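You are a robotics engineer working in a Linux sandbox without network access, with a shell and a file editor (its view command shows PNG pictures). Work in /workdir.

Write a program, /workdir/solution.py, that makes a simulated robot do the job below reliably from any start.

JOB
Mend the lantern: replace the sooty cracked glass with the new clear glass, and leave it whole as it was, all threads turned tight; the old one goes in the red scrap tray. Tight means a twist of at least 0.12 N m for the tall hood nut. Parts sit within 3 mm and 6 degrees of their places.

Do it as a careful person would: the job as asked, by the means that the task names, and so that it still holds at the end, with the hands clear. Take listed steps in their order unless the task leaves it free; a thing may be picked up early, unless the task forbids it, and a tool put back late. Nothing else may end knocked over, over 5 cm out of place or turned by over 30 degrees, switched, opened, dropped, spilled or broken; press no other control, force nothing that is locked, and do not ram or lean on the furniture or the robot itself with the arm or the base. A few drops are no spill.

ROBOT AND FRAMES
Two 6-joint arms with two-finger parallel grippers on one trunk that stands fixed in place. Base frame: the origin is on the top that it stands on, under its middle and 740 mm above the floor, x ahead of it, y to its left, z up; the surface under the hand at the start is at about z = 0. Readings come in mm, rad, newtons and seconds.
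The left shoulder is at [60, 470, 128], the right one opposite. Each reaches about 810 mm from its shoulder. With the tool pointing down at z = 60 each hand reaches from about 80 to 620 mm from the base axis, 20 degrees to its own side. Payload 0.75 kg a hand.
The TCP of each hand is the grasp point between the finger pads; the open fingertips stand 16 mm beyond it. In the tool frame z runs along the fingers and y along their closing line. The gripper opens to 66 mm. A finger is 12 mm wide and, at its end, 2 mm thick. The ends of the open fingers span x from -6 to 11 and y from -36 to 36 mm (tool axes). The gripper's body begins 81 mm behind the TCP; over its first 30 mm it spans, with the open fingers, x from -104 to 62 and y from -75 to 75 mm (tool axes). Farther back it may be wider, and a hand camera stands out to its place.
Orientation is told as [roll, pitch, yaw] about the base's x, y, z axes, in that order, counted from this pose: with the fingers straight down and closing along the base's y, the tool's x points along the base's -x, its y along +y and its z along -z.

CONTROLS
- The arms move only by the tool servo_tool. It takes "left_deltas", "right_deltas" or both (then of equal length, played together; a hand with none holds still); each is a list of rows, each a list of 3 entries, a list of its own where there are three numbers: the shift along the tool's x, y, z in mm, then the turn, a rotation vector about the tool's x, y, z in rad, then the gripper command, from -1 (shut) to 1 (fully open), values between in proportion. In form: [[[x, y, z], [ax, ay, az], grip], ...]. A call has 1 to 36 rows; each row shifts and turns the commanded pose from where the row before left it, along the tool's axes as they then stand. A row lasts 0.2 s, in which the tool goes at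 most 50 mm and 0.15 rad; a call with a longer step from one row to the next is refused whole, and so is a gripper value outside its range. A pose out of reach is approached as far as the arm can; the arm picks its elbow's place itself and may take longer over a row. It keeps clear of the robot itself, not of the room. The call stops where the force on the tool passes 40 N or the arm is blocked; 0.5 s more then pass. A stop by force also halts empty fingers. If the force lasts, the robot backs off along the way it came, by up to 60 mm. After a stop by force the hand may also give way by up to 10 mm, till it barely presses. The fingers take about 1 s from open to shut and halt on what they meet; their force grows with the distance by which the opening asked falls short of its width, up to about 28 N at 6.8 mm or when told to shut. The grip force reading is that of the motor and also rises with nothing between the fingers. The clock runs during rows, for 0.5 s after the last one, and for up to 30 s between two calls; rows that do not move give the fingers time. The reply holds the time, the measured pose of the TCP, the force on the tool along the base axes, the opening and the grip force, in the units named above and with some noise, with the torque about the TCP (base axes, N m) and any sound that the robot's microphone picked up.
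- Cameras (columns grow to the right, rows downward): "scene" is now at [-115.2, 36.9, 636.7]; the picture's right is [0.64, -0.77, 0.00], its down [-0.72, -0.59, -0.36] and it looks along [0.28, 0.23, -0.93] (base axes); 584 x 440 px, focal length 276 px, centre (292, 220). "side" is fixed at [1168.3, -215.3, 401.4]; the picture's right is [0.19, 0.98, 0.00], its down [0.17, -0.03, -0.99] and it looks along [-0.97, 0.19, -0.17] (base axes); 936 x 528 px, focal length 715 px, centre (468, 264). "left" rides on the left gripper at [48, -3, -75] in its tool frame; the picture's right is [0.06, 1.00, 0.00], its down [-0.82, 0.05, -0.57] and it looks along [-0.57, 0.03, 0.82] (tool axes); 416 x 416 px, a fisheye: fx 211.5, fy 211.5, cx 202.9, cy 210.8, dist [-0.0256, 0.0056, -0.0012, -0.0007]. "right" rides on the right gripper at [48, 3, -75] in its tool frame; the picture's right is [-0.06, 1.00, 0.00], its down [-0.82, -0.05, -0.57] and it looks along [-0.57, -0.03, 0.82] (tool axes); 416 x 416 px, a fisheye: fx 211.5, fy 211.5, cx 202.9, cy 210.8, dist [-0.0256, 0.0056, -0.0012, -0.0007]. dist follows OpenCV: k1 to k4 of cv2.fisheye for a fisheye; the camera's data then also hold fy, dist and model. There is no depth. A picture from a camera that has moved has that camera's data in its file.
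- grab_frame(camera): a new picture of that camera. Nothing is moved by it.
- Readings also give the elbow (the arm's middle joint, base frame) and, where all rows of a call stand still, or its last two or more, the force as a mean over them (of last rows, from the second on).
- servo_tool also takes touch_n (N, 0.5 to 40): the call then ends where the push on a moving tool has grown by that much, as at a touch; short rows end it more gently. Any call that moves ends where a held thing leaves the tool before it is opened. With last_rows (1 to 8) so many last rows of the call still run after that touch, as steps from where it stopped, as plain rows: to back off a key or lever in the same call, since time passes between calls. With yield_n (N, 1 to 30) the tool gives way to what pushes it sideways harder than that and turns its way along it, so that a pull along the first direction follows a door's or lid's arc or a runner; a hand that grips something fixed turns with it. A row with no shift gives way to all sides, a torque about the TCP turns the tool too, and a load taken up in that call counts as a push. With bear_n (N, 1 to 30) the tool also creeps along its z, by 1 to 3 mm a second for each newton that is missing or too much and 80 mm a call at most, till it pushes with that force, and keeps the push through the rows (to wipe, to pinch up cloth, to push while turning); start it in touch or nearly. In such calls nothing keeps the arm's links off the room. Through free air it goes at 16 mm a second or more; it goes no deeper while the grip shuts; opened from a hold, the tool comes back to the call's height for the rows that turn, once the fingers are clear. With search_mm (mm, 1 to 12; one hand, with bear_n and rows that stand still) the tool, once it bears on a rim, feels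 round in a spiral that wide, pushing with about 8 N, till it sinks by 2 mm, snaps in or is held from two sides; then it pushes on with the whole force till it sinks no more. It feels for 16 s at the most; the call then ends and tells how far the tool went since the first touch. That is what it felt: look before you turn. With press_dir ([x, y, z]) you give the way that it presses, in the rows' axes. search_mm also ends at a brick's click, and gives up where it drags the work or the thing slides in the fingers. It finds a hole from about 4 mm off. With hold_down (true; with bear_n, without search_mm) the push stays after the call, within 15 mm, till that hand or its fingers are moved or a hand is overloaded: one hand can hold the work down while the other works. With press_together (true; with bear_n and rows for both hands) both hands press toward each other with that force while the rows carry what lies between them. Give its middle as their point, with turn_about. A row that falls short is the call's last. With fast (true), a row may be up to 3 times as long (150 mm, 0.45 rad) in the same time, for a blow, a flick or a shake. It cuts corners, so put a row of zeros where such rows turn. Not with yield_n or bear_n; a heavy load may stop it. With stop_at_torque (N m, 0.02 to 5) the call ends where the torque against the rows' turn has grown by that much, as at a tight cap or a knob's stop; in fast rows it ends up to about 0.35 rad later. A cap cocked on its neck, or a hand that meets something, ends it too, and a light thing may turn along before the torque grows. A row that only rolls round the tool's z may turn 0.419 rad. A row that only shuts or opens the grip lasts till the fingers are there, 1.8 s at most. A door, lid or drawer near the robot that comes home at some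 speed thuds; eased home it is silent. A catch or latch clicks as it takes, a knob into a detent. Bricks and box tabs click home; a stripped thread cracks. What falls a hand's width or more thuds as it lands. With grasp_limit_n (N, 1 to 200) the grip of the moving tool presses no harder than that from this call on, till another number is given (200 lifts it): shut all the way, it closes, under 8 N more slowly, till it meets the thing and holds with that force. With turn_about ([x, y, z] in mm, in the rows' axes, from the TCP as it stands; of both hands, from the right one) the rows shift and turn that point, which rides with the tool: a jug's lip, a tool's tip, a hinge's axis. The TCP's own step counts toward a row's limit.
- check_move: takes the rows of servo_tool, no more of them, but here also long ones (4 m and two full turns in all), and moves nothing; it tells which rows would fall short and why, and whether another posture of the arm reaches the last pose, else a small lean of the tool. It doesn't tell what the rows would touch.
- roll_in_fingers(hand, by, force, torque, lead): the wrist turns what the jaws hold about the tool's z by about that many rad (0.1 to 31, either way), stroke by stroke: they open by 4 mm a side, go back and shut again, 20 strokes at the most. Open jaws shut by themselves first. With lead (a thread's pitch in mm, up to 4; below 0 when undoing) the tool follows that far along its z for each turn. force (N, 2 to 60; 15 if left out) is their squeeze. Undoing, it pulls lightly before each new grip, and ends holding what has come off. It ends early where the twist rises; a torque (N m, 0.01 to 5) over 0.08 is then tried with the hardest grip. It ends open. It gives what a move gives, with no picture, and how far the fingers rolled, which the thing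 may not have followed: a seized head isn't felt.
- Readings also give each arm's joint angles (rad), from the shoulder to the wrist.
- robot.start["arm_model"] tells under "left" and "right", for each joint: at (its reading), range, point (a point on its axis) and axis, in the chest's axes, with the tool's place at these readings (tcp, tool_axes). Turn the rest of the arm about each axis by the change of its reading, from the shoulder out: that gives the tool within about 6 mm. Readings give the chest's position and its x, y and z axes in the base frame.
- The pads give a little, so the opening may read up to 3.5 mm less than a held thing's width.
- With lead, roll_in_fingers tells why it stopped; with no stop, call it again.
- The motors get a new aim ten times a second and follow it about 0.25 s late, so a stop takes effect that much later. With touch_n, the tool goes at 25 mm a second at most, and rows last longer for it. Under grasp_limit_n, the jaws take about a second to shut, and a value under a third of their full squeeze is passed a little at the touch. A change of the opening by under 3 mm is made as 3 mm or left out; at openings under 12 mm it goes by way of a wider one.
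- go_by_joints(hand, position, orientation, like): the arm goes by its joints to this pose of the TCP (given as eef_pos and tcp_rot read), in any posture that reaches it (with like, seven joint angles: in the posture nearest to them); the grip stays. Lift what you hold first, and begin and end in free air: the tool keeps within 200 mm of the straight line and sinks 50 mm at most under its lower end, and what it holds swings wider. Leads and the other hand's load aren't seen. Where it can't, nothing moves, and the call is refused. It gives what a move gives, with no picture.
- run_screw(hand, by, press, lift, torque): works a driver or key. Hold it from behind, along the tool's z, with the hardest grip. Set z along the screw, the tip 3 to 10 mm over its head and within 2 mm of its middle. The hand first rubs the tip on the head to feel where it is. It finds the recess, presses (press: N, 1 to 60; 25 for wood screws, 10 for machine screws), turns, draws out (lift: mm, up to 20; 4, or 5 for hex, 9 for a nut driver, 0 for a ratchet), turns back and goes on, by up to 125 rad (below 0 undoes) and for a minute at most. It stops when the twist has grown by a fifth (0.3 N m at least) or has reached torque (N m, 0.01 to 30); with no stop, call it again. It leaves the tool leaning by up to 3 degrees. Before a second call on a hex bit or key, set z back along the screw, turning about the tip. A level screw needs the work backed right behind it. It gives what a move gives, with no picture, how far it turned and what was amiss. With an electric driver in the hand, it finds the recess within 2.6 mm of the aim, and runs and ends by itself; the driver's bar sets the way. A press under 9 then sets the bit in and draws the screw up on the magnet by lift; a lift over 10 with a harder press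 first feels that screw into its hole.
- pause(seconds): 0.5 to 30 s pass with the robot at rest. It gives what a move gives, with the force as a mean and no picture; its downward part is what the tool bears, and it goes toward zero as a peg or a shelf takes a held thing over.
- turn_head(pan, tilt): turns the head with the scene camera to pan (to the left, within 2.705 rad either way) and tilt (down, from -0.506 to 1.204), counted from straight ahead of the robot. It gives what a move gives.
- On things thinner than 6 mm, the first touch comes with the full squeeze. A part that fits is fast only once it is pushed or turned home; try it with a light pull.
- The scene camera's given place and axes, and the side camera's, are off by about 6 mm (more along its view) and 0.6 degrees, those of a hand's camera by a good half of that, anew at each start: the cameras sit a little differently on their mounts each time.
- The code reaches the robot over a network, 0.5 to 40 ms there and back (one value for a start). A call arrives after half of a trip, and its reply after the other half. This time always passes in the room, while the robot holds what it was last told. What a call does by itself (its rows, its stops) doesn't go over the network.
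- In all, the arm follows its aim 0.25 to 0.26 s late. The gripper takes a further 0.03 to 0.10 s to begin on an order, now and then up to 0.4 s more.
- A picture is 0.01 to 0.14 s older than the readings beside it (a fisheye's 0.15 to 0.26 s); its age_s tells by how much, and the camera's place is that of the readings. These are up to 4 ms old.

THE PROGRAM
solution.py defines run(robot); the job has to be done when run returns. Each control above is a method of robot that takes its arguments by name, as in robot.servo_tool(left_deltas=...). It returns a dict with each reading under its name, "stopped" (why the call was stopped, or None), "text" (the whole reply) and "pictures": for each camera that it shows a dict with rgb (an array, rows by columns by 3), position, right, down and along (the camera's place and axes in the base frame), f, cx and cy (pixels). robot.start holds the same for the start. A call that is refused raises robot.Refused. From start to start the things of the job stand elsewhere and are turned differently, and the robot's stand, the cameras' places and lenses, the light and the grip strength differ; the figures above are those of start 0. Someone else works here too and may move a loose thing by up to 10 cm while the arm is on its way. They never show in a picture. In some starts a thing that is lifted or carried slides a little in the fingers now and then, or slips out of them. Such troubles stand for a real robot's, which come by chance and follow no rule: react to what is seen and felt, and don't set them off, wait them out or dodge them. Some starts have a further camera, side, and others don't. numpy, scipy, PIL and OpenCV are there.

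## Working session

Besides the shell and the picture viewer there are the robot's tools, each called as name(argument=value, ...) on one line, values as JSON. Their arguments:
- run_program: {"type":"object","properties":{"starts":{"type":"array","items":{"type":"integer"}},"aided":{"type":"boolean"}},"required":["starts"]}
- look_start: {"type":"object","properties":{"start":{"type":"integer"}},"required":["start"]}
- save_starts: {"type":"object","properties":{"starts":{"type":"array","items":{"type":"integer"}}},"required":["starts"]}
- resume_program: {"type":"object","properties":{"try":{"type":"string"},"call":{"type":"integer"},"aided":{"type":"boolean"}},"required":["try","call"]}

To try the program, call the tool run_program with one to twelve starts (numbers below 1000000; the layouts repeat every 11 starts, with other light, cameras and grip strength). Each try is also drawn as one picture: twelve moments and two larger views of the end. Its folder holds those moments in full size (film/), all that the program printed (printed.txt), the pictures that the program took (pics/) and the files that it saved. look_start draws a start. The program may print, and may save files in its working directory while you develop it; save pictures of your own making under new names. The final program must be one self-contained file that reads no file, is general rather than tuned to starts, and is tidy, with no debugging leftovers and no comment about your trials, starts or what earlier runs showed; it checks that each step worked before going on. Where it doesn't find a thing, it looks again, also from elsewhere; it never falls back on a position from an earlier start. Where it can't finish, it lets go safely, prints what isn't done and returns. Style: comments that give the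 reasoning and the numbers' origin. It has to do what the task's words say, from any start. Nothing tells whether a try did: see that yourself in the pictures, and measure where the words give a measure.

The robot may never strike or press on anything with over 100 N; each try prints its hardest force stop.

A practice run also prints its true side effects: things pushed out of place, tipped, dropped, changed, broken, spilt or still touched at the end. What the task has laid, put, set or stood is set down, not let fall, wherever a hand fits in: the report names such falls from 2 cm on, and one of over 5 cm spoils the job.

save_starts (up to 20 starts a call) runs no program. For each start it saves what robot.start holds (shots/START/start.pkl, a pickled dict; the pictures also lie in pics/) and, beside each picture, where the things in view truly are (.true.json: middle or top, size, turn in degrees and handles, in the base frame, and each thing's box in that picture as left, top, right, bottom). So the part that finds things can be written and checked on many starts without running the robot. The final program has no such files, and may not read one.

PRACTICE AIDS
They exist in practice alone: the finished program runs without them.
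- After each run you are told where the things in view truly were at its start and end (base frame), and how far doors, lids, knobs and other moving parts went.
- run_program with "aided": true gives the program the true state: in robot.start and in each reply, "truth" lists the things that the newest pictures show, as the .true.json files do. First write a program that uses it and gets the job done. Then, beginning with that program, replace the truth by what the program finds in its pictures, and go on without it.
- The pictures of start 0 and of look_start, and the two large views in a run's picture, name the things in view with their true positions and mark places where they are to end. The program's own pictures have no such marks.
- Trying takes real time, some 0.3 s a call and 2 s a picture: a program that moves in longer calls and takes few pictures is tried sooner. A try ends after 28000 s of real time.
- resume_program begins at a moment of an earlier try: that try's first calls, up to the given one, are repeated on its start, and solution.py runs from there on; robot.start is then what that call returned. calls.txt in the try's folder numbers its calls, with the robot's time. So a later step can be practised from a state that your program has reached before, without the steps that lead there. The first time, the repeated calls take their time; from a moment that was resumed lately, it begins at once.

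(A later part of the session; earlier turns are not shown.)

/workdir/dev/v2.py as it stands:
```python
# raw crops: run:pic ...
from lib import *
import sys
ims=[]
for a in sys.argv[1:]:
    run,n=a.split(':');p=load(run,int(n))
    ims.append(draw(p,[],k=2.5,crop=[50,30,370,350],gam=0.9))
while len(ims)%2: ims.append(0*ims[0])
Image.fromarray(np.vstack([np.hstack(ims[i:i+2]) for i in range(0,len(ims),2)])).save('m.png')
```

run_program(starts=[59,60,61,62,63,64,65,66], aided=false)

```text
start 59: the program ran to its end; ended at 1259 s after 969 calls; force stops 0; side effects: none; picture: runs/023_start59/film.png
truly, at the start (base frame, mm): lantern tank middle [176.0, -112.0, 75.0], turned 148.0 degrees; new clear glass middle [-102.0, 187.0, 43.0], turned 166.0 degrees; green hood middle [175.0, -113.0, 154.0], turned 148.0 degrees; tall hood nut middle [219.0, -140.0, 157.0], turned 148.0 degrees; tall hood nut middle [131.0, -86.0, 157.0], turned 148.0 degrees; sooty cracked glass middle [175.0, -113.0, 101.0], turned 148.0 degrees; scrap top [294.0, -244.0, 4.0], turned 130.0 degrees; red scrap tray middle [294.0, -244.0, 13.0], turned 130.0 degrees
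truly, at the end (base frame, mm): lantern tank middle [168.0, -112.0, 75.0], turned 140.0 degrees; new clear glass middle [167.0, -113.0, 101.0], turned -93.0 degrees; chimney collar middle [167.0, -113.0, 145.0], turned 140.0 degrees; green hood middle [168.0, -112.0, 153.0], turned 140.0 degrees; tall hood nut middle [207.0, -147.0, 157.0], turned 166.0 degrees; tall hood nut middle [128.0, -80.0, 157.0], turned 142.0 degrees; sooty cracked glass middle [295.0, -244.0, 39.0], turned 40.0 degrees; scrap top [294.0, -244.0, 4.0], turned 130.0 degrees; red scrap tray middle [294.0, -244.0, 13.0], turned 130.0 degrees

start 60: the program ran to its end; ended at 1679 s after 876 calls; force stops 0; side effects: none; picture: runs/023_start60/film.png
truly, at the start (base frame, mm): lantern tank middle [206.0, -32.0, 75.0], turned 33.0 degrees; new clear glass middle [89.0, 200.0, 43.0], turned 124.0 degrees; green hood middle [205.0, -30.0, 154.0], turned 33.0 degrees; tall hood nut middle [162.0, -59.0, 157.0], turned 33.0 degrees; tall hood nut middle [249.0, -2.0, 157.0], turned 33.0 degrees; sooty cracked glass middle [205.0, -30.0, 101.0], turned 33.0 degrees; scrap top [66.0, -264.0, 4.0], turned 63.0 degrees; red scrap tray middle [66.0, -264.0, 13.0], turned 63.0 degrees
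truly, at the end (base frame, mm): lantern tank middle [208.0, -34.0, 75.0], turned 34.0 degrees; new clear glass middle [208.0, -32.0, 101.0], turned 56.0 degrees; chimney collar middle [207.0, -32.0, 146.0], turned 34.0 degrees; green hood middle [207.0, -33.0, 154.0], turned 34.0 degrees; tall hood nut middle [421.0, -191.0, 15.0], turned -83.0 degrees; tall hood nut middle [230.0, -6.0, 151.0], turned -143.0 degrees; sooty cracked glass middle [67.0, -265.0, 39.0], turned 78.0 degrees; scrap top [66.0, -264.0, 4.0], turned 63.0 degrees; red scrap tray middle [66.0, -264.0, 13.0], turned 63.0 degrees
failed put on the first nut Trouble('the fallen first nut cannot be stood up')

start 61: the program ran to its end; ended at 1469 s after 1187 calls; force stops 0; side effects: none; picture: runs/023_start61/film.png
truly, at the start (base frame, mm): lantern tank middle [55.0, -135.0, 75.0], turned -87.0 degrees; new clear glass middle [58.0, -331.0, 43.0], turned 44.0 degrees; green hood middle [56.0, -135.0, 154.0], turned -87.0 degrees; tall hood nut middle [53.0, -83.0, 157.0], turned -87.0 degrees; tall hood nut middle [59.0, -187.0, 157.0], turned -87.0 degrees; sooty cracked glass middle [56.0, -135.0, 101.0], turned -87.0 degrees; scrap top [90.0, 280.0, 4.0], turned -65.0 degrees; red scrap tray middle [90.0, 280.0, 13.0], turned -65.0 degrees; spare glass board middle [57.0, -289.0, 4.0], turned -95.0 degrees
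truly, at the end (base frame, mm): lantern tank middle [60.0, -129.0, 75.0], turned -94.0 degrees; new clear glass middle [61.0, -129.0, 101.0], turned 39.0 degrees; green hood middle [62.0, -128.0, 153.0], turned -94.0 degrees; tall hood nut middle [66.0, -77.0, 157.0], turned -74.0 degrees; tall hood nut middle [58.0, -181.0, 157.0], turned -104.0 degrees; sooty cracked glass middle [93.0, 275.0, 39.0], turned -80.0 degrees; scrap top [90.0, 280.0, 4.0], turned -65.0 degrees; red scrap tray middle [90.0, 280.0, 13.0], turned -65.0 degrees; spare glass board middle [58.0, -289.0, 4.0], turned -95.0 degrees

start 62: the program ran to its end; ended at 1269 s after 1005 calls; force stops 0; side effects: none; picture: runs/023_start62/film.png
truly, at the start (base frame, mm): lantern tank middle [4.0, 176.0, 75.0], turned 118.0 degrees; new clear glass middle [-217.0, 329.0, 41.0], turned 81.0 degrees; green hood middle [2.0, 175.0, 154.0], turned 118.0 degrees; tall hood nut middle [26.0, 129.0, 157.0], turned 118.0 degrees; tall hood nut middle [-22.0, 221.0, 157.0], turned 118.0 degrees; sooty cracked glass middle [2.0, 175.0, 101.0], turned 118.0 degrees; scrap top [128.0, -66.0, 4.0], turned 146.0 degrees
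truly, at the end (base frame, mm): lantern tank middle [14.0, 176.0, 75.0], turned 109.0 degrees; new clear glass middle [13.0, 175.0, 101.0], turned -146.0 degrees; green hood middle [13.0, 175.0, 153.0], turned 108.0 degrees; tall hood nut middle [29.0, 126.0, 157.0], turned -156.0 degrees; tall hood nut middle [-4.0, 225.0, 157.0], turned 96.0 degrees; sooty cracked glass middle [127.0, -66.0, 39.0], turned 101.0 degrees; scrap top [128.0, -66.0, 4.0], turned 146.0 degrees

start 63: the program ran to its end; ended at 1418 s after 1055 calls; force stops 0; side effects: none; picture: runs/023_start63/film.png
truly, at the start (base frame, mm): lantern tank middle [101.0, 112.0, 75.0], turned 106.0 degrees; new clear glass middle [-298.0, 242.0, 43.0], turned 38.0 degrees; green hood middle [100.0, 111.0, 154.0], turned 106.0 degrees; tall hood nut middle [114.0, 61.0, 157.0], turned 106.0 degrees; tall hood nut middle [85.0, 161.0, 157.0], turned 106.0 degrees; sooty cracked glass middle [100.0, 111.0, 101.0], turned 106.0 degrees; scrap top [164.0, -173.0, 4.0], turned 148.0 degrees
truly, at the end (base frame, mm): lantern tank middle [80.0, 80.0, 75.0], turned 110.0 degrees; new clear glass middle [77.0, 80.0, 101.0], turned 116.0 degrees; green hood middle [77.0, 77.0, 159.0], turned 112.0 degrees; tall hood nut middle [96.0, 31.0, 158.0], turned -155.0 degrees; tall hood nut middle [235.0, 206.0, 15.0], turned 66.0 degrees; sooty cracked glass middle [163.0, -171.0, 39.0], turned 73.0 degrees; scrap top [164.0, -173.0, 4.0], turned 148.0 degrees
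failed tighten the first nut Trouble('the first nut cannot be gripped')

start 64: the program ran to its end; ended at 1250 s after 1024 calls; force stops 6, the hardest at 40 N; side effects: none; picture: runs/023_start64/film.png
truly, at the start (base frame, mm): lantern tank middle [167.0, 51.0, 75.0], turned 129.0 degrees; new clear glass middle [-167.0, 258.0, 43.0], turned 169.0 degrees; green hood middle [166.0, 50.0, 154.0], turned 129.0 degrees; tall hood nut middle [199.0, 10.0, 157.0], turned 129.0 degrees; tall hood nut middle [134.0, 91.0, 157.0], turned 129.0 degrees; sooty cracked glass middle [166.0, 50.0, 101.0], turned 129.0 degrees; scrap top [150.0, -157.0, 4.0], turned 132.0 degrees; red scrap tray middle [150.0, -157.0, 13.0], turned 132.0 degrees
truly, at the end (base frame, mm): lantern tank middle [214.0, 74.0, 75.0], turned 139.0 degrees; new clear glass middle [212.0, 72.0, 101.0], turned -96.0 degrees; green hood middle [213.0, 73.0, 154.0], turned 139.0 degrees; tall hood nut middle [253.0, 39.0, 157.0], turned 169.0 degrees; tall hood nut middle [381.0, 145.0, 15.0], turned -3.0 degrees; sooty cracked glass middle [142.0, -148.0, 39.0], turned 127.0 degrees; scrap top [150.0, -157.0, 4.0], turned 132.0 degrees; red scrap tray middle [150.0, -157.0, 13.0], turned 132.0 degrees; lantern leaflet middle [-142.0, -168.0, 133.0], turned 141.0 degrees
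failed tighten the first nut Trouble('the left arm is held up on its way')

start 65: the program ran to its end; ended at 1305 s after 1063 calls; force stops 0; side effects: none; picture: runs/023_start65/film.png
truly, at the start (base frame, mm): lantern tank middle [157.0, -32.0, 75.0], turned 147.0 degrees; new clear glass middle [-98.0, 200.0, 39.0], turned 152.0 degrees; green hood middle [156.0, -33.0, 154.0], turned 147.0 degrees; tall hood nut middle [200.0, -62.0, 157.0], turned 147.0 degrees; tall hood nut middle [112.0, -5.0, 157.0], turned 147.0 degrees; sooty cracked glass middle [156.0, -33.0, 101.0], turned 147.0 degrees; scrap top [224.0, -230.0, 4.0], turned 145.0 degrees; red scrap tray middle [224.0, -230.0, 13.0], turned 145.0 degrees
truly, at the end (base frame, mm): lantern tank middle [154.0, -39.0, 75.0], turned 145.0 degrees; new clear glass middle [152.0, -39.0, 101.0], turned -140.0 degrees; chimney collar middle [153.0, -39.0, 145.0], turned 145.0 degrees; green hood middle [153.0, -40.0, 153.0], turned 146.0 degrees; tall hood nut middle [195.0, -69.0, 157.0], turned 96.0 degrees; tall hood nut middle [110.0, -10.0, 157.0], turned 103.0 degrees; sooty cracked glass middle [225.0, -228.0, 39.0], turned 55.0 degrees; scrap top [224.0, -229.0, 4.0], turned 145.0 degrees; red scrap tray middle [224.0, -229.0, 13.0], turned 145.0 degrees

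start 66: the program ran to its end; ended at 1149 s after 914 calls; force stops 0; side effects: none; picture: runs/023_start66/film.png
truly, at the start (base frame, mm): lantern tank middle [-1.0, 193.0, 75.0], turned -151.0 degrees; new clear glass middle [-242.0, 236.0, 43.0], turned 133.0 degrees; green hood middle [-1.0, 192.0, 154.0], turned -151.0 degrees; tall hood nut middle [45.0, 217.0, 157.0], turned -151.0 degrees; tall hood nut middle [-46.0, 167.0, 157.0], turned -151.0 degrees; sooty cracked glass middle [-1.0, 192.0, 101.0], turned -151.0 degrees; scrap top [121.0, -120.0, 4.0], turned 143.0 degrees
truly, at the end (base frame, mm): lantern tank middle [-8.0, 192.0, 75.0], turned -151.0 degrees; new clear glass middle [-7.0, 189.0, 101.0], turned 124.0 degrees; green hood middle [-8.0, 191.0, 153.0], turned -151.0 degrees; tall hood nut middle [38.0, 216.0, 157.0], turned -144.0 degrees; tall hood nut middle [-52.0, 165.0, 157.0], turned -134.0 degrees; sooty cracked glass middle [119.0, -120.0, 39.0], turned -81.0 degrees; scrap top [121.0, -120.0, 4.0], turned 143.0 degrees
```

```bash
cd /workdir; python3 dev/sum.py 023 2>&1 | cut -c1-300; awk '/STEP 10/{f=1} f' runs/023_start60/log.txt | cut -c1-200 | head -70
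```

```text
start59 tw0.159/0.140/0.183 r0.36 tw0.123/0.159/0.172 r-0.78 | drift  | pics 6 15 14 5 5 7 22 6 6 7 8 7 8
start60 10:SLIP 10:FAIL | drift  | pics 6 16 14 5 5 7 14 16 7
start61 10:STOP 10:SLIP tw0.089/0.145/0.176 r1.62 tw0.137/0.154/0.171 r-1.18 | drift  | pics 6 15 19 5 5 13 8 6 6 15 8 7 13
start62 5:STOP 5:SLIP tw0.151/0.156/0.199 r0.17 12:STOP 12:SLIP tw0.165/0.161/0.197 r0.40 | drift  | pics 6 14 14 5 5 7 9 6 6 7 8 15 8
start63 10:STOP 10:SLIP 11:STOP 11:FAIL | drift  | pics 6 14 14 5 5 40 8 6 8 15
start64 11:STOP 11:STOP 11:STOP 11:STOP 11:FAIL 11:STOP 11:STOP 11:STOP | drift  | pics 6 16 15 5 5 29 7 6 6 9
start65 tw0.157/0.136/0.160 r0.29 tw0.141/0.145/0.170 r1.57 | drift  | pics 6 15 15 5 5 7 15 7 9 7 8 7 8
start66 tw0.155/0.148/0.156 r0.21 tw0.161/0.154/0.150 r1.23 | drift  | pics 6 14 14 5 5 7 11 6 6 7 8 7 8
[603 806s p90] STEP 10 put on the first nut real 1553 cpu 86
[606 813s p91] near first nut 0.84 0.83 75 [ 0.2 -0.  -1.4  0.1  0.3 -0.3] [ 369.6 -111.8   27. ]
[606 813s p91] grip first nut 0.72 -0.79 0.00
[610 818s p92] near first nut 0.73 0.33 82 [-0.3 -0.2  1.6  0.   0.1  0. ] [ 369.6 -112.2   28.6]
[612 820s p92]   from [  0.3   0.7 -19.6] [ 7.5  8.5 -1.6]
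[613 822s p92]   BLOCKED [-0.7 -2.2 -7.6] [-0.6  0.3  0.3] [1.1 1.4 3.8] 
[617 826s p93] near first nut 0.76 0.75 75 [-0.1 -0.  -0.4 -0.1 -0.1  0. ] [ 369.5 -112.3   28.1]
[617 826s p93] grip first nut 0.20 -0.26 0.00
[621 830s p94] near first nut 0.83 0.67 82 [ 0.6  0.1  0.3  0.2  0.2 -0. ] [ 369.9 -111.7   28.4]
[622 831s p94]   from [  0.3  -0.8 -20.9] [4.  5.5 0.2]
[623 832s p94]   from [-1.2 -1.3 -3.3] [1.3 1.3 3.1]
[628 837s p94] shut p [ 370.1 -111.1   30.8] tilt [-0.1 -0.4] roll 0.18 F [ 2.1  2.7 -1.9] tw 0.071 w 20.00 9.30
[631 841s p95]   held first nut 0.90 50 [ 0.   0.4  0.7 -0.1 -0.  -0. ] 20.00
[634 849s p96]   held first nut 0.88 50 [-0.2  0.   0.3 -0.1  0.2 -0. ] 20.00
[634 849s p96] near lantern 0.70 0.38 166 [-0.7 -0.9  0.5  0.3  0.5 -0.3] [206.7 -32.3 149.3]
[634 849s p96] far lantern 0.70 0.38 165 0.74 [206.7 -32.3 149.3] [ 0. -0.  1.] 
[637 857s p97]   held first nut 0.80 50 [ 0.1 -0.1 -0.1 -0.1 -0.1 -0. ] 20.00
[637 857s p97] near lantern 0.90 0.55 131 [-0.4 -0.3  0.7 -0.4 -0.2  0.7] [206.6 -31.7 149.5]
[640 864s p98]   held first nut 0.90 50 [-0.1  0.1  0.1 -0.2  0.4 -0. ] 20.00
[640 864s p98] near lantern 0.65 0.36 170 [-0.1 -0.6 -0.5  0.5  1.   0.4] [206.9 -32.2 149. ]
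[640 864s p98] far lantern 0.73 0.38 142 0.61 [206.9 -32.2 149.1] [0. 0. 1.] 
[643 871s p99]   held first nut 0.72 50 [ 0.4 -0.  -0.6 -0.1 -0.1 -0. ] 20.00
[643 871s p99] near lantern 0.86 0.38 132 [ 0.1  0.1 -0.2 -0.   0.1  0.2] [206.7 -31.5 149.3]
[643 871s p99] far lantern 0.87 0.41 131 0.63 [206.8 -31.5 149.3] [-0.  0.  1.] 
[646 880s p100]   held first nut 0.88 50 [-0.2  0.1  0.4  0.1  0.2  0. ] 20.00
[646 880s p100] near lantern 0.66 0.45 175 [-0.5 -0.4  0.3  0.6  0.6 -0.8] [206.6 -32.1 149.6]
[658 890s p100]   steered [ -0.6  -0.  -13.7] [0.1 0.  0.3]
[670 900s p100]   trace 0.3 2.3 -24.2 -6 | -0.1 1.0 -22.2 -4 | -0.8 -1.5 -21.4 3 | -0.2 -0.3 -19.2 3 | 0.1 -0.5 -15.2 4 | 1.0 -1.2 -10.3 3 | -0.1 0.0 -11.6 -0 | 0.4 0.7 -11.7 -2 | 0.4 0.6 -11.6 0 | -0
[670 900s p100] lowered -13.8 p [246.7  -1.1 159.8] tilt [-1.5 -1.8] roll -2.79 F [2.4 6.7 3.1] tw -0.048 w 15.50 8.10
[672 901s p101]   held first nut 0.42 36 [  6.4   5.1 -14.1  -4.2 -16.5   0. ] 15.50
[672 901s p101] held rise -13.94 0.64 156 149.17 0.46 
[675 906s p102]   held first nut 0.27 41 [-1.5  0.9  2.9 -0.4 -0.8  0. ] 15.50
[675 906s p102] held rise -12.22 0.83 133 149.14 0.27 
[678 910s p103]   held first nut 0.53 36 [ 0.9  6.8  3.8  1.4 -7.5  0.2] 15.50
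[678 910s p103] held rise -1.71 0.68 116 147.16 3.04 
[683 924s p104]   held first nut 0.47 32 [-4.6  2.4  7.  -5.7 -6.2  0.2] 15.20
[683 924s p104] near lantern 0.76 0.45 148 [-0.  -0.7  0.1 -0.5 -0.3 -1.5] [206.9 -32.6 149.7]
[689 929s p104]   steered [-0.2 -0.2 -9.9] [ 0.2 -0.2 -0. ]
[703 940s p104]   trace -0.1 0.6 -20.1 -4 | 0.7 -2.6 -18.5 -4 | 0.5 -0.9 -13.6 3 | 0.1 0.7 -9.6 2 | -0.3 0.2 -5.9 3 | -0.7 0.6 -5.2 -0 | -0.5 1.1 -5.2 -2 | -0.6 0.9 -5.3 -3 | 0.8 -1.2 -6.5 -4 | 0.8 -1
[703 940s p104] lowered -4.1 p [245.1   1.3 166.2] tilt [2.8 5.5] roll -2.73 F [ -4.3 -11.9   0.6] tw -0.026 w 15.00 8.00
[705 941s p105]   held first nut 0.68 34 [  0.8   7.3 -16.3  -3.  -13.5   0.9] 15.00
[705 941s p105] held rise -18.01 0.51 139 147.11 2.82 
[708 946s p106]   held first nut 0.44 39 [ 3.7 -7.9 10.1 -0.7 15.9 -0.4] 15.00
[708 946s p106] held rise -21.65 0.45 67 141.39 15.38 
[712 950s p107]   held first nut 0.32 28 [ 1.6  0.2 -0.1 -0.3  0.1 -0. ] 15.00
[712 950s p107] held rise -6.73 0.54 71 141.88 12.90 
[717 964s p108]   held first nut 0.42 52 [-6.1  8.   2.9  6.1  3.6 -0.8] 15.00
[717 964s p108] near lantern 0.71 0.36 133 [ 0.6 -0.1 -0.3 -0.1 -0.1  0.7] [207.5 -32.4 149.4]
[717 964s p108] far lantern 1.00 0.00 75 0.36 [207.6 -32.5 149.3] [0. 0. 1.] 
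[720 972s p109]   held first nut 0.42 33 [ 0.4 -6.3 21.1  0.5  8.3 -0.4] 15.00
[720 972s p109] near lantern 0.86 0.53 145 [ 0.5 -0.1 -0.8  0.1 -0.8  0.3] [207.4 -32.5 148.9]
[723 980s p110]   held first nut 0.40 40 [-2.   9.3  4.6  1.3  7.2 -0.4] 15.00
[723 980s p110] near lantern 0.81 0.43 104 [ 0.2 -0.2  0.7  0.3  0.4 -0. ] [207.7 -32.5 149.6]
[732 988s p110]   steered [-0.   0.3 -9.9] [ 0.6 -0.3  0.5]
[745 998s p110]   trace 0.1 -0.6 -18.4 -5 | -1.9 -1.4 -19.2 3 | 0.2 0.3 -16.4 1 | 0.3 0.2 -16.4 2 | -0.2 -1.2 -13.3 3 | 1.4 1.2 -8.7 -1 | -0.2 0.2 -10.0 -2 | -0.2 0.2 -8.7 -4 | -0.1 -0.1 -6.8 -4 | -0.
[745 998s p110] lowered -9.0 p [239.5   5.2 177.1] tilt [12.1 15.3] roll -2.65 F [0.5 1.9 2. ] tw -0.021 w 15.00 8.10
[747 999s p111]   held first nut 0.61 33 [ 1.5 -0.   3.1 -3.4  0.7 -0.3] 15.00
[747 999s p111] held rise -2.98 0.70 69 146.46 1.60 
[748 1003s p111] SLIP first nut [256.4   7.7 166.9]
[753 1013s p112] near lantern 0.81 0.43 176 [-0.7  0.5 -0.4 -0.5 -0.1  0.3] [206.9 -32.4 149.2]
[753 1013s p112]   own first nut 0.17 29 [-0.6  0.3  5.9  0.  -0.   0. ]
[756 1018s p113] near lantern 0.59 0.17 239 [ 0.1 -0.1 -0.8  0.4  0.1 -1.7] [207.  -32.4 148.4]
[756 1018s p113] far lantern 0.89 0.00 147 0.48 [206.9 -32.4 148.4] [-0.  0.  1.] 
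[759 1023s p114] near lantern 0.62 0.22 189 [-0.1  0.2 -0.   0.1  0.1  0.2] [206.6 -32.4 149.1]
[759 1023s p114] far lantern 0.76 0.03 140 0.53 [206.7 -32.3 149.2] [0. 0. 1.] 
[762 1029s p115] near lantern 0.68 0.28 251 [-0.3 -0.5 -0.1  1.4 -0.4 -1.3] [206.9 -33.1 149.1]
[762 1029s p115] far lantern 0.68 0.26 251 1.00 [207.  -33.3 149.1] [ 0. -0.  1.] 
[765 1037s p116] near lantern 0.62 0.16 201 [-0.   0.2 -0.1  0.6  0.1  4.3] [206.7 -32.3 149.1]
[765 1037s p116] far lantern 0.82 0.00 143 0.54 [206.7 -32.3 149.1] [ 0. -0.  1.] 
[768 1042s p117] near lantern 0.72 0.37 246 [-0.9 -0.6 -0.4  0.6  0.1 -0.2] [206.5 -33.5 148.8]
```

```bash
cd /workdir && awk '/STEP 7/{f=1} f' runs/023_start63/log.txt | grep -v twist | cut -c1-220 | head -150
```

```text
[469 698s p84] STEP 7 put on the new glass real 1200 cpu 78
[469 698s p84] bring new glass left lantern
[474 717s p85] near new glass 0.32 0.00 264 [-6.6 -3.2 -0.1 -0.1  1.4 -0. ] [-246.6  246.8   77.9]
[474 717s p85] far new glass 0.82 0.00 201 0.79 [-302.   242.4   76. ] [-0.  0.  1.] 
[474 717s p85] grip new glass 0.21 0.00 0.00
[478 730s p86] near new glass 0.81 0.00 283 [-0.8 -0.2  1.2  0.   0.1 -0. ] [-301.4  243.    77.1]
[481 732s p86]   from [  0.3   0.6 -22. ] [ 7.   4.8 -1.5]
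[482 734s p86]   from [  2.2   0.8 -17. ] [-0.4 -0.4  3.2]
[485 738s p86] shut p [-300.3  243.9   66. ] tilt [ 0.3 -0.2] roll -0.03 F [-6.8 -4.2  0.1] tw 0.025 w 57.00 13.70
[488 741s p87]   held new glass 0.67 217 [ 0.1 -0.4  0.7 -0.  -0.2 -0. ] 57.00
[492 752s p88]   held new glass 0.66 218 [ 0.1 -0.1 -0.1 -0.3 -0.3  0. ] 57.00
[492 752s p88] near lantern 0.88 0.76 127 [-4.2 -2.9 -1.7 -0.1  0.4 -0.2] [ 95.9 114.4 149.7]
[495 755s p89]   held new glass 0.72 218 [-0.   0.   0.1 -0.3 -0.2  0. ] 57.00
[495 755s p89] near lantern 0.91 0.76 121 [ 0.3  0.4 -0.2 -0.  -0.1  0.4] [ 96.3 114.2 149.5]
[499 761s p90]   held new glass 0.62 217 [-0.2 -0.   0.4 -0.1  0.6  0. ] 57.00
[507 767s p90]   steered [ 0.4  0.  -7.7] [-0.2 -0.2 -0. ]
[516 774s p90]   trace -0.2 -1.9 -15.2 0 | -0.5 -0.4 -13.1 -0 | 0.3 -0.2 -11.6 2 | 0.3 -0.4 -10.0 -3 | -0.5 0.0 -7.8 0 | -0.0 0.4 -7.3 -4 | 0.0 0.7 -6.7 -3 | 0.1 0.6 -4.6 -0 | -0.0 0.4 -2.7 -2 | 0.1 0.7 -2.3 1 | -0.1 1.5
[516 774s p90] lowered -0.3 p [ 96.4 113.7 124. ] tilt [-0.3  0.8] roll 0.19 F [-1.2  1.6 -0.8] tw -0.038 w 57.00 14.30
[518 775s p91]   held new glass 0.59 222 [-0.3 -0.1 -0.   0.2 -0.5 -0. ] 57.00
[518 775s p91]   down True [ 1.7 -0.4 -0.3  0.1  0.7 -0.3]
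[522 780s p92] near lantern 0.81 0.81 245 [-0.  -0.1 -0.5  0.1  0.  -0.2] [ 96.2 114.2 148.9]
[522 780s p92]   seat new glass 0.60 0.46 [ 0.5  0.   1.   0.  -0.6 -0. ] [ 9.7  0.  -2.3 -0.   5.4  0. ]
[522 780s p92] left new glass [ 96.4 113.7 136.9] True  
[522 780s p92] STEP 8 put on the collar real 1338 cpu 93
[522 780s p92] bring collar left lantern
[525 786s p93] near collar 0.77 0.91 288 [-0.5 -0.1 -0.2  0.1 -0.   0.2] [-20.1 248.7  19.3]
[525 786s p93] grip collar 0.66 0.00 0.00
[529 790s p94] near collar 0.97 0.99 270 [ 0.2 -0.3  0.2 -0.2 -0.1 -0.1] [-20.5 248.7  19.4]
[531 792s p94]   from [ -0.1   0.6 -18. ] [-1.9 -6.4 -1.7]
[532 793s p94]   from [ 1.5 -0.4 -4.2] [-2.1 -1.1  5.3]
[536 797s p94] shut p [-20.8 249.   21. ] tilt [-0.  -0.5] roll -0.47 F [1.3 3.8 1.2] tw -0.043 w 37.40 19.40
[539 801s p95]   held collar 0.89 232 [ 0.1 -0.4  0.1 -0.1 -0.  -0. ] 37.40
[542 806s p96]   held collar 0.82 232 [-0.   0.  -0.1 -0.  -0.2 -0. ] 37.40
[542 806s p96] near lantern 0.78 0.71 148 [-0.1 -0.3 -0.   0.1  0.1 -0.1] [ 95.9 114.2 148.9]
[550 812s p96]   steered [  0.3   0.3 -14.8] [-0.1  0.1  0.3]
[562 821s p96]   trace 1.2 -2.6 -16.4 4 | -0.1 -0.1 -14.8 2 | -0.5 -0.6 -12.1 -3 | -0.6 0.3 -11.5 -2 | -0.6 1.0 -11.2 4 | -0.5 0.6 -10.5 2 | -0.5 -0.8 -8.8 2 | -0.4 0.0 -7.6 3 | -0.2 -0.9 -3.0 4 | -0.1 -1.0 -1.4 3 | -0.2
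[562 821s p96] lowered -0.0 p [ 95.9 114.7 156.5] tilt [0.6 1. ] roll 0.20 F [0.3 1.5 6.8] tw 0.028 w 37.40 19.40
[564 822s p97]   held collar 0.82 232 [-0.1  0.1  0.2 -0.5 -1.1  0.1] 37.40
[564 822s p97]   down True [-0.6  0.3  0.2 -0.1  0.   0.1]
[568 826s p98]   seat collar 0.87 0.81 [-0.7  0.1  0.  -0.  -0.1 -0.1]
[568 826s p98] left collar [ 95.8 114.9 154.9] True  
[568 826s p98] STEP 9 put on the hood real 1416 cpu 95
[568 826s p98] bring hood left lantern
[571 832s p99] near hood 0.94 0.77 178 [-0.1 -0.1 -0.7 -0.1  0.3 -0.1] [329.8  88.9  28.6]
[571 832s p99] grip hood 0.32 0.00 0.00
[575 836s p100] near hood 0.97 0.87 156 [ 0.1 -0.   0.3  0.  -0.1  0.2] [329.8  88.8  28.9]
[578 838s p100]   from [  0.6   0.  -20.4] [-0.6  1.3 -1.3]
[579 840s p100]   BLOCKED [-0.5  3.2 -8. ] [0.9 0.5 0.1] [ 1.4 -1.3  4.2] 
[580 841s p100] bring hood left lantern
[583 843s p101] near hood 0.94 0.83 178 [ 0.1  0.1  0.1 -0.  -0.1  0. ] [329.9  88.8  28.9]
[583 843s p101] grip hood 0.32 0.00 0.00
[587 847s p102] near hood 0.98 0.90 161 [-0.2  0.  -0.1 -0.   0.2 -0.1] [329.8  89.   28.9]
[588 847s p102]   from [  0.7  -0.1 -22.7] [-0.4 -0.7  2.1]
[589 849s p102]   from [ -1.6   0.4 -12.3] [ 0.5 -0.5  2.5]
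[596 855s p102] shut p [329.1  90.3  23.8] tilt [ 0.  -0.6] roll -0.12 F [ 6.8 -9.6 -1.1] tw 0.061 w 49.60 19.40
[599 859s p103]   held hood 0.90 142 [-0.4  0.1  0.5  0.2 -0.3  0.6] 49.60
[602 864s p104]   held hood 0.93 141 [ 0.1  0.   0.   0.  -0.1 -0.1] 49.60
[602 864s p104] near lantern 0.81 0.81 205 [ 0.   0.1  0.3 -0.1 -0.1  0.3] [ 95.9 114.9 149.2]
[609 871s p104]   steered [ -0.1  -0.2 -12.4] [-0.3 -0.3 -0.3]
[621 880s p104]   trace 0.5 -1.4 -22.5 0 | -1.2 -0.7 -19.7 3 | -1.5 0.5 -18.6 2 | 0.6 0.8 -15.7 1 | 1.5 0.4 -12.8 1 | -0.3 0.3 -11.8 1 | -0.3 0.2 -11.3 2 | -0.0 0.3 -10.2 1 | -0.2 -0.2 -8.5 0 | -0.2 -0.2 -8.3 4 | -0.2 -0
[621 880s p104] lowered 0.3 p [ 95.7 115.5 163. ] tilt [-0.4  0.2] roll 0.19 F [-0.1  0.7  2.5] tw -0.021 w 49.60 20.00
[623 881s p105]   held hood 0.91 141 [-0.3  0.  -0.   0.  -0.9  0.3] 49.60
[623 881s p105]   down True [0.4 0.1 0.3 0.  0.8 0.3]
[627 885s p106]   seat hood 0.95 0.73 [0.4 0.4 0.2 0.  0.3 0.3]
[627 885s p106] left hood [ 96.4 114.7 168.4] True  
[627 885s p106] STEP 10 put on the first nut real 1537 cpu 98
[630 892s p107] near first nut 0.88 0.67 75 [-0.1 -0.1 -0.6  0.5 -0.1 -0. ] [260.2 302.3  29.6]
[630 892s p107] grip first nut 0.12 0.00 0.00
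[634 896s p108] near first nut 0.88 0.83 82 [-0.1 -0.3  0.7  0.5  0.1 -0. ] [259.9 302.1  30.3]
[637 899s p108]   from [ -0.9  -0.5 -21.7] [ 5.7 -4.2 -1.1]
[638 900s p108]   from [ 0.1  0.6 -2.9] [ 0.  -0.1  4. ]
[641 904s p108] shut p [259.6 302.7  33.8] tilt [ 0.1 -0.2] roll -0.02 F [ 4.3 -4.1 -1.4] tw 0.077 w 21.50 8.30
[644 907s p109]   held first nut 0.85 55 [ 0.4  0.2 -0.6 -0.3  0.1 -0. ] 21.50
[647 915s p110]   held first nut 0.93 55 [-0.1  0.   0.1 -0.5  0.2  0. ] 21.50
[647 915s p110] near lantern 0.85 0.59 131 [-0.4 -0.3  0.3 -0.2  0.6 -0.2] [ 96.  115.  149.5]
[655 922s p110]   steered [-0.   0.1 -8.2] [-0.7  0.2  0.4]
[663 928s p110]   trace -1.1 2.3 -15.3 2 | 0.7 -0.0 -12.2 1 | -0.5 -0.6 -10.2 1 | 0.7 0.5 -7.8 1 | 0.7 0.4 -7.5 3 | 0.4 0.4 -5.3 6 | 0.4 0.4 -5.3 2 | 0.4 0.4 -5.2 8 | 0.3 0.3 -5.1 5 | 0.3 0.3 -5.0 9
[663 928s p110] lowered 4.9 p [112.   63.8 180.9] tilt [0.  1.9] roll 2.68 F [-0.7  2.3 -2.9] tw -0.038 w 20.00 8.50
[665 929s p111]   held first nut 0.94 54 [ 0.9  0.1 -0.7 -0.3  1.7  0. ] 20.00
[665 929s p111] held rise -1.63 0.68 145 154.87 0.85 
[668 934s p112]   held first nut 0.92 53 [-0.5 -0.2  0.2  1.4 -0.5  0. ] 20.00
[668 934s p112] held rise 1.23 0.66 156 152.15 1.65 
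[673 939s p113]   held first nut 0.91 56 [-0.3 -0.1 -1.9  0.7  2.3 -0. ] 20.00
[673 939s p113] held rise 3.37 0.80 162 152.81 2.03 
[675 943s p113] STOP servo_tool {} stopped in row 3 (left hand): the held thing left the tool; the commanded pose is now the measured one
[675 943s p113] SLIP first nut [110.3  68.1 188. ]
[680 952s p114] near lantern 0.66 0.77 238 [-0.5 -0.6 -1.2 -1.6 -0.5 -0.2] [ 95.2 115.2 148.3]
[680 952s p114]   own first nut 0.90 92 [ 0.3 -0.   4.6  0.4 -0.1 -0. ]
[680 952s p114] found first nut [112.6  65.8 175.9] 
[683 954s p115] near lantern 0.67 0.75 233 [ 1.  -1.9 -0.5  2.  -0.1  2.8] [ 93.7 113.7 147.9]
[683 954s p115]   own first nut 0.93 92 [-0.9  0.2  5.8 -0.1 -0.1 -0. ]
[686 956s p116] near lantern 0.66 0.73 238 [-0.4  0.1 -1.  -0.5 -0.4 -0.3] [ 93.7 114.1 146.9]
[686 956s p116]   own first nut 0.86 91 [-0.1  0.   5.9 -0.   0.   0. ]
[690 964s p117] near lantern 0.62 0.84 229 [ 0.1  2.1  1.7  0.7  0.6 -2.2] [ 95.8 114.7 148.6]
[690 964s p117]   own first nut 0.91 81 [-0.4  0.3  5.  -0.1 -0.1  0. ]
[692 966s p117]   from [  0.7  -0.8 -18.2] [ 0.   3.9 -0.4]
[693 967s p117]   from [-1.2 -0.6 -1.7] [-0.1 -3.8  2.1]
[697 970s p118] near lantern 0.64 0.82 233 [ 0.2 -0.   0.8  0.1 -0.1  0.1] [ 95.8 114.6 149.4]
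[697 970s p118]   own first nut 0.88 83 [-0.3  0.1  4.5 -0.2 -0.3 -0. ]
[698 972s p118] gripped first nut miss 0.34 rise 4.46 w 20.40  
[700 973s p119]   held first nut 0.92 51 [-0.5  0.2 -0.8 -0.6  0.3  0. ] 20.40
[700 973s p119] held rise -2.15 0.70 138 155.04 1.53 
[703 978s p120]   held first nut 0.94 51 [ 0.2 -0.1 -0.   0.1 -0.2 -0. ] 20.00
[703 978s p120] held rise 3.21 0.66 152 149.23 0.67 
[708 983s p121]   held first nut 0.96 53 [ 0.2 -0.  -5.1 -1.6 -0.7 -0. ] 20.00
[708 983s p121] held rise 2.43 0.66 154 152.01 2.49 
[709 985s p121] STEP 11 tighten the first nut real 1760 cpu 102
[713 991s p122] near lantern 0.67 0.87 234 [ 0.8 -0.3  0.4 -0.  -0.2 -1.1] [ 95.8 113.7 149.8]
[713 991s p122]   own first nut 0.87 83 [-0.2  0.1  2.8 -0.1 -0.1  0. ]
[717 995s p122] gripped first nut miss 0.43 rise 2.78 w 20.40  
[724 1005s p123] near lantern 0.65 0.82 238 [-0.2  0.1 -0.4 -0.1  0.  -0.2] [ 95.8 113.9 149.4]
[724 1005s p123]   own first nut 0.90 84 [-0.2  0.1  2.4 -0.2 -0.  -0. ]
[728 1010s p123] gripped first nut miss 0.27 rise 2.41 w 20.70  
[735 1020s p124] near lantern 0.66 0.84 233 [0.1 0.2 0.3 0.  0.2 0.1] [ 96.  113.9 149.7]
[735 1020s p124]   own first nut 0.88 83 [-0.2  0.1  2.  -0.2 -0.3  0. ]
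[737 1023s p124] gripped first nut miss 0.26 rise 2.02 w 20.70  
[744 1034s p125] near lantern 0.63 0.87 234 [ 0.6  0.1 -1.3 -0.1 -0.2 -0.1] [ 96.3 113.3 148.4]
[744 1034s p125]   own first nut 0.92 83 [-0.3  0.2  1.5 -0.2 -0.1 -0. ]
[750 1039s p125] gripped first nut miss 0.69 rise 1.48 w 21.50  
[953 1238s p125] STOP servo_tool {} stopped in row 1 (left hand): the held thing left the tool; the commanded pose is now the measured one
[958 1244s p126] near lantern 0.17 0.12 241 [-6.5 -4.7  1.1  0.1 -0.2  0.7] [ 89.8 118.1 149.4]
[958 1244s p126] far lantern 0.35 0.62 167 0.56 [ 67.8  87.2 151. ] [-0. -0.  1.] 
[962 1255s p127] near lantern 0.15 0.24 229 [ 2.5 -7.1  0.6 -0.   0.1 -0.2] [ 90.3 108.8 149. ]
[962 1255s p127] far lantern 0.46 0.25 219 0.75 [ 73.9  79.8 153.6] [ 0. -0.  1.] 
[965 1259s p128] near lantern 0.22 0.35 198 [ -1.2 -12.9  -0.6  -0.4  -0.1   2.5] [ 83.6 110.6 147.7]
[965 1259s p128] far lantern 0.54 0.32 188 0.68 [ 74.3  79.9 151.2] [-0. -0.  1.] 
[968 1265s p129] near lantern 0.36 0.33 269 [  4.4 -12.3  -0.5   0.1  -0.8   3.9] [ 85.9 105.4 147.8]
[968 1265s p129] far lantern 0.65 0.37 259 0.73 [ 74.5  78.2 149.5] [-0.  -0.1  1. ] 
[971 1271s p130] near lantern 0.19 0.28 206 [-1.7 -7.2  1.  -0.4 -0.  -3.5] [ 88.9 112.8 149.3]
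[971 1271s p130] far lantern 0.54 0.24 200 0.75 [ 74.3  80.2 153.7] [ 0.  -0.1  1. ] 
[974 1278s p131] near lantern 0.25 0.36 253 [  4.9 -12.4   0.8  -0.1   0.   -2.7] [ 86.  104.8 149.1]
[974 1278s p131] far lantern 0.64 0.31 235 0.94 [ 74.2  80.2 153. ] [ 0.  -0.1  1. ] 
[977 1285s p132] near lantern 0.13 0.16 239 [11.4 -5.4 -1.  -0.3  0.1  0.8] [ 94.7 100.8 147.3]
[977 1285s p132] far lantern 0.62 0.27 188 0.74 [ 73.9  80.2 153.9] [ 0.  -0.1  1. ] 
[980 1290s p133] near lantern 0.22 0.27 257 [  3.4 -11.1   1.   -0.2   0.    1.3] [ 86.7 106.7 149.3]
[980 1290s p133] far lantern 0.73 0.46 245 0.96 [ 74.3  80.1 153.3] [-0.  -0.1  1. ] 
[980 1290s p133]   own first nut 0.81 90 [-1.4 -3.  -1.4 -0.2 -0.3 -0. ]
[984 1301s p134] near lantern 0.63 0.65 215 [-2.3 -1.2  0.9  1.5 -0.1 -1.9] [ 72.2  81.5 154.3]
[984 1301s p134]   own first nut 0.70 79 [-0.3  0.2 -1.8 -0.1 -0.3  0. ]
[986 1303s p134]   from [  0.3  -1.2 -25.4] [ 0.5  8.  -3.7]
[987 1305s p134]   from [-0.8  2.8 -8.5] [ 0.6 -1.9  4.1]
[992 1308s p135] near lantern 0.56 0.58 217 [ 0.2  0.1  0.5 -0.6  0.1 -0.6] [ 72.3  81.3 154.8]
[992 1308s p135] far lantern 0.61 0.57 172 0.55 [ 74.5  78.9 154.4] [-0. -0.  1.] 
[996 1319s p136] near lantern 0.72 0.51 203 [ 2.4  0.7 -0.1 -0.9  2.  -2. ] [ 73.8  79.6 154.1]
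[996 1319s p136]   own first nut 0.99 78 [-4.   0.7  0.9 -1.3 -5.  -0.3]
[1000 1328s p137] near lantern 0.69 0.71 204 [-2.1 -0.6  0.1  0.6 -1.6  1.2] [ 72.5  81.3 154.4]
[1000 1328s p137]   own first nut 0.87 75 [-0.4  0.3 -0.8 -0.  -0.3  0. ]
[1002 1330s p137]   from [  0.6  -0.1 -25.1] [-1.5 10.6 -4.8]
[1003 1331s p137]   from [-0.1  2.5 -5.9] [-0.5 -1.2  3.8]
[1010 1336s p138] near lantern 0.59 0.66 215 [-0.  -0.6  0.2  0.3 -0.2  0.7] [ 71.9  81.  154.6]
```

```bash
cd /workdir && awk '/STEP 11/{f=1} f' runs/023_start63/log.txt | grep "twist" | awk '{printf "%s/%s ", $5,$8}'; echo; awk '/STEP 10/{f=1} f' runs/023_start64/log.txt | cut -c1-250 | awk '/twist/{printf "%s/%s ", $5,$8; next} {print}' | head -90; grep "trace" runs/023_start60/log.txt | sed -n '/p100/p'
```

```text
-0.011/0.25 0.004/0.25 0.000/0.25 0.030/0.25 -0.001/0.25 0.033/0.25 0.030/0.25 0.046/0.25 0.070/0.25 0.023/0.05 0.039/0.05 -0.127/0.25 0.092/0.25 0.061/0.05 0.088/0.05 0.094/0.05 0.051/0.05 0.033/0.05 0.024/0.05 0.041/0.25 0.057/0.25 0.045/0.05 0.093/0.05 0.103/0.05 0.105/0.05 0.110/0.05 0.104/0.05 0.112/0.05 0.115/0.05 0.115/0.05 0.132/0.05 -0.014/0.05 0.041/0.05 0.064/0.25 0.062/0.05 0.103/0.05 0.034/0.05 0.066/0.05 0.010/0.05 0.031/0.05 -0.046/0.25 0.034/0.25 
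[626 820s p95] STEP 10 put on the first nut real 1559 cpu 48
[629 830s p96] near first nut 0.89 0.83 75 [-0.1  0.  -0.5  0.1  0.3 -0. ] [329.3  88.8  30. ]
[629 830s p96] grip first nut 1.26 1.05 0.00
[633 836s p97] near first nut 0.85 0.58 81 [ 0.3  0.3 -0.1 -0.3  0.   0. ] [329.7  88.7  29.9]
[636 838s p97]   from [ -0.3  -0.6 -20.4] [-2.   2.  -2.3]
[637 840s p97]   BLOCKED [-2.9  3.7 -6.1] [ 0.8  0.6 -0.2] [ 0.7 -1.1  3. ] 
[641 845s p98] near first nut 0.86 0.58 76 [-0.2 -0.4  0.3  0.1  0.  -0. ] [329.3  88.7  30.2]
[641 845s p98] grip first nut 0.82 0.79 0.00
[645 849s p99] near first nut 0.90 0.75 79 [ 0.1  0.1 -0.4 -0.2  0.1 -0. ] [329.5  88.7  29.8]
[646 850s p99]   from [  0.3   0.6 -21.5] [ 4.9 -7.  -0.5]
[647 852s p99]   from [-1.3  1.3 -5.4] [ 1.2 -1.8  2.1]
[649 854s p99] shut p [329.1  89.1  31.4] tilt [-0.1  0.3] roll 0.76 F [-0.2  0.7  3.3] tw -0.026 w 21.30 9.50
[652 858s p100]   held first nut 0.92 52 [-0.2  0.4  0.  -0.  -0.1 -0. ] 21.30
[655 864s p101]   held first nut 0.96 52 [ 0.  -0.1  0.   0.1  0.   0. ] 21.30
[655 864s p101] near lantern 0.89 0.63 134 [-0.2 -0.1 -0.1 -0.2 -0.1 -0.2] [168.2  50.3 149.6]
[664 871s p101]   steered [ -0.    0.1 -10. ] [ 0.2 -0.2 -0.1]
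[679 884s p101]   trace 0.7 -0.1 -9.3 3 | 0.3 -0.4 -10.0 0 | -0.5 -0.3 -9.7 -4 | -0.8 -0.2 -8.9 -2 | -0.5 0.5 -8.8 -1 | 0.1 0.3 -5.3 -0 | -0.1 -0.1 -4.0 8 | -0.1 -0.1 -3.9 5 | 0.3 1.4 0.3 6 | 0.3 1.5 0.6 6 | 0.5 2.1 1.2 6 | 0.6 3.9 1.8 6 | 0.8 4.2 2.
[679 884s p101] lowered -11.7 p [198.8   3.5 162.6] tilt [-0.5 -0.2] roll 2.66 F [0.  0.6 2.3] tw -0.036 w 17.80 9.90
[681 884s p102]   held first nut 0.32 47 [ 2.   0.1  1.7  0.3 -0.  -0. ] 17.80
[681 884s p102] held rise -10.19 0.87 127 148.25 1.18 
[684 891s p103]   held first nut 0.42 60 [-9.2 -4.5 -8.4  0.3 -1.1  0. ] 16.10
[684 891s p103] held rise -12.82 0.77 120 147.65 1.52 
[689 897s p104]   held first nut 0.48 50 [ 7.7 -1.2 -7.8 -4.9  2.3  0.1] 16.40
[689 897s p104] held rise -14.33 0.81 132 154.84 2.44 
[690 899s p104] STEP 11 tighten the first nut real 1762 cpu 53
[694 905s p105] near lantern 0.64 0.12 204 [ 3.3  3.4 -0.3  0.6 -0.2  3.2] [173.   49.7 149.3]
[694 905s p105] far lantern 0.79 0.45 180 0.59 [172.9  49.6 149.3] [-0. -0.  1.] 
[694 905s p105]   own first nut 0.93 69 [ 0.5  0.2  4.  -0.4 -0.1 -0. ]
[701 912s p105] gripped first nut miss 0.77 rise 4.02 w 19.90  
[708 923s p106] near lantern 0.81 0.81 224 [ 0.9  0.1 -0.  -0.2  0.3 -1. ] [173.4  48.8 149.3]
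[708 923s p106]   own first nut 0.85 82 [-0.1  0.1  3.7 -0.1 -0.1  0. ]
[711 926s p106] gripped first nut miss 0.13 rise 3.70 w 20.30  
[718 937s p107] near lantern 0.81 0.83 229 [ 0.9  1.1 -0.1 -0.2  0.2 -1.2] [174.8  48.5 149.2]
[718 937s p107]   own first nut 0.92 83 [-0.3  0.2  3.1 -0.1 -0.3  0. ]
[727 944s p107] gripped first nut miss 0.10 rise 3.10 w 20.60  
[734 955s p108] near lantern 0.88 0.86 227 [ 1.3  1.1 -0.1  0.2 -0.1 -0.5] [176.3  47.7 149.1]
[734 955s p108]   own first nut 0.89 82 [-0.2  0.1  2.8 -0.2 -0.2 -0. ]
[738 959s p108] gripped first nut miss 0.47 rise 2.77 w 20.60  
[745 970s p109] near lantern 0.84 0.81 225 [ 0.2  0.3  0.3 -0.7  0.1 -2.1] [176.7  47.6 149.5]
[745 970s p109]   own first nut 0.87 83 [-0.4  0.2  1.7  0.  -0.2  0. ]
[748 974s p109] gripped first nut miss 0.44 rise 1.75 w 21.30  
[755 985s p110] near lantern 0.86 0.85 227 [ 0.7  0.3 -0.2  0.9 -0.1  0.5] [177.2  47.1 149.2]
[755 985s p110]   own first nut 0.90 83 [-0.2  0.1  1.4 -0.3 -0.3 -0. ]
[758 988s p110] gripped first nut miss 0.47 rise 1.35 w 21.30  
-0.023/0.25 -0.002/0.25 -0.010/0.25 0.004/0.25 0.023/0.25 -0.051/0.25 -0.006/0.25 -0.004/0.25 0.022/0.25 0.018/0.25 -0.017/0.25 0.005/0.25 0.005/0.25 0.001/0.25 -0.041/0.25 -0.008/0.25 0.004/0.25 -0.022/0.25 -0.024/0.25 -0.043/0.25 0.031/0.25 [785 1011s p111] near lantern 0.86 0.86 222 [-0.2 -0.2 -0.2 -0.   0.  -0.5] [177.   47.2 149. ]
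[785 1011s p111]   own first nut 0.94 82 [-0.3  0.1  0.8 -0.2 -0.4  0. ]
[787 1014s p111] gripped first nut miss 0.45 rise 0.75 w 21.00  
0.029/0.25 0.022/0.25 0.051/0.25 0.046/0.05 0.065/0.05 0.071/0.05 0.085/0.05 0.100/0.05 0.127/0.05 0.132/0.05 0.130/0.05 0.142/0.05 0.128/0.05 0.123/0.05 0.140/0.05 0.128/0.05 0.020/0.05 0.007/0.05 0.066/0.25 0.078/0.05 0.044/0.05 0.046/0.05 0.078/0.25 0.077/0.05 0.093/0.05 0.102/0.05 0.126/0.05 0.102/0.05 0.083/0.05 0.081/0.05 0.106/0.05 [961 1184s p111] STOP servo_tool {} stopped in row 1 (left hand): the held thing left the tool; the commanded pose is now the measured one
-0.079/0.05 -0.010/0.05 0.126/0.25 0.071/0.05 0.087/0.05 0.036/0.05 0.041/0.05 0.128/0.25 0.208/0.05 0.189/0.05 [1013 1237s p111] STOP servo_tool {} stopped in row 7 (left hand): the force on the tool passed its limit at 40 N (the readings are from after the stop); the commanded pose is now the mea
[1015 1240s p111] STOP servo_tool {} stopped in row 6 (left hand): the force on the tool passed its limit at 40 N (the readings are from after the stop); the commanded pose is now the mea
[1017 1242s p111] STOP servo_tool {} stopped in row 6 (left hand): the force on the tool passed its limit at 40 N (the readings are from after the stop); the commanded pose is now the mea
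[1018 1243s p111] Traceback (most recent call last):
  File "solution.py", line 2190, in drive
    j.do(step)
    ~~~~^^^^^^
  File "solution.py", line 2099, in do
    return step()
  File "solution.py", line 1988, in tighten
    self.find(arm, nut)
    ~~~~~~~~~^^^^^^^^^^
  File "solution.py", line 1482, in find
    if shows_from(self.viewpoint(arm, whole.pose[:3, 3], ahead, height + whole.doubt / 2, turn, aside=aside), half):
       ~~~~~~~~~~^^^^^^^^^^^^^^^^^^^^^^^^^^^^^^^^^^^^^^^^^^^^^^^^^^^^^^^^^^^^^^^^^^^^^^^^^^^^^^^^^^^^^^^^^^^^^^^^^^
  File "solution.py", line 1474, in shows_from
    self.room.travel(arm, T)
    ~~~~~~~~~~~~~~~~^^^^^^^^
  File "solution.py", line 1143, in travel
    raise Trouble("the %s arm is held up on its way" % arm.side)
<run_path>.Trouble: the left arm is held up on its way

[1019 1245s p111] STOP servo_tool {} stopped in row 3 (left hand): the force on the tool passed its limit at 40 N (the readings are from after the stop); the commanded pose is now the mea
[1021 1247s p111] STOP servo_tool {} stopped in row 3 (left hand): the force on the tool passed its limit at 40 N (the readings are from after the stop); the commanded pose is now the mea
[1022 1248s p111] TEXT servo_tool ['left hand out of reach, approached as far as the arm can: row 2 (row 2: joint 5 at its end (1 is at the shoulder); short by 6.0 mm and 0.0 rad)']
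[1023 1249s p111] STOP servo_tool {} stopped in row 3 (left hand): the force on the tool passed its limit at 40 N (the readings are from after the stop); the commanded pose is now the mea
[1024 1250s p111] TEXT servo_tool ['left hand out of reach, approached as far as the arm can: row 2 (row 2: joint 5 at its end (1 is at the shoulder); short by 12.0 mm and 0.0 rad)']
[670 900s p100]   trace 0.3 2.3 -24.2 -6 | -0.1 1.0 -22.2 -4 | -0.8 -1.5 -21.4 3 | -0.2 -0.3 -19.2 3 | 0.1 -0.5 -15.2 4 | 1.0 -1.2 -10.3 3 | -0.1 0.0 -11.6 -0 | 0.4 0.7 -11.7 -2 | 0.4 0.6 -11.6 0 | -0.1 -0.4 -11.1 3 | -0.5 -1.1 -5.6 3 | -0.5 -1.2 -4.6 7 | -0.4 -1.1 -2.4 9 | 1.5 -0.5 2.8 5 | 1.5 -0.8 4.1 7 | 1.6 -0.8 4.1 7 | 1.3 -1.1 5.8 7 | 2.7 -0.5 13.8 3
```

```bash
cd /workdir/dev && python3 v2.py 023_63:106 023_63:110 023_63:111 023_63:114 023_63:125 023_63:133
```

```text
(no output)
```

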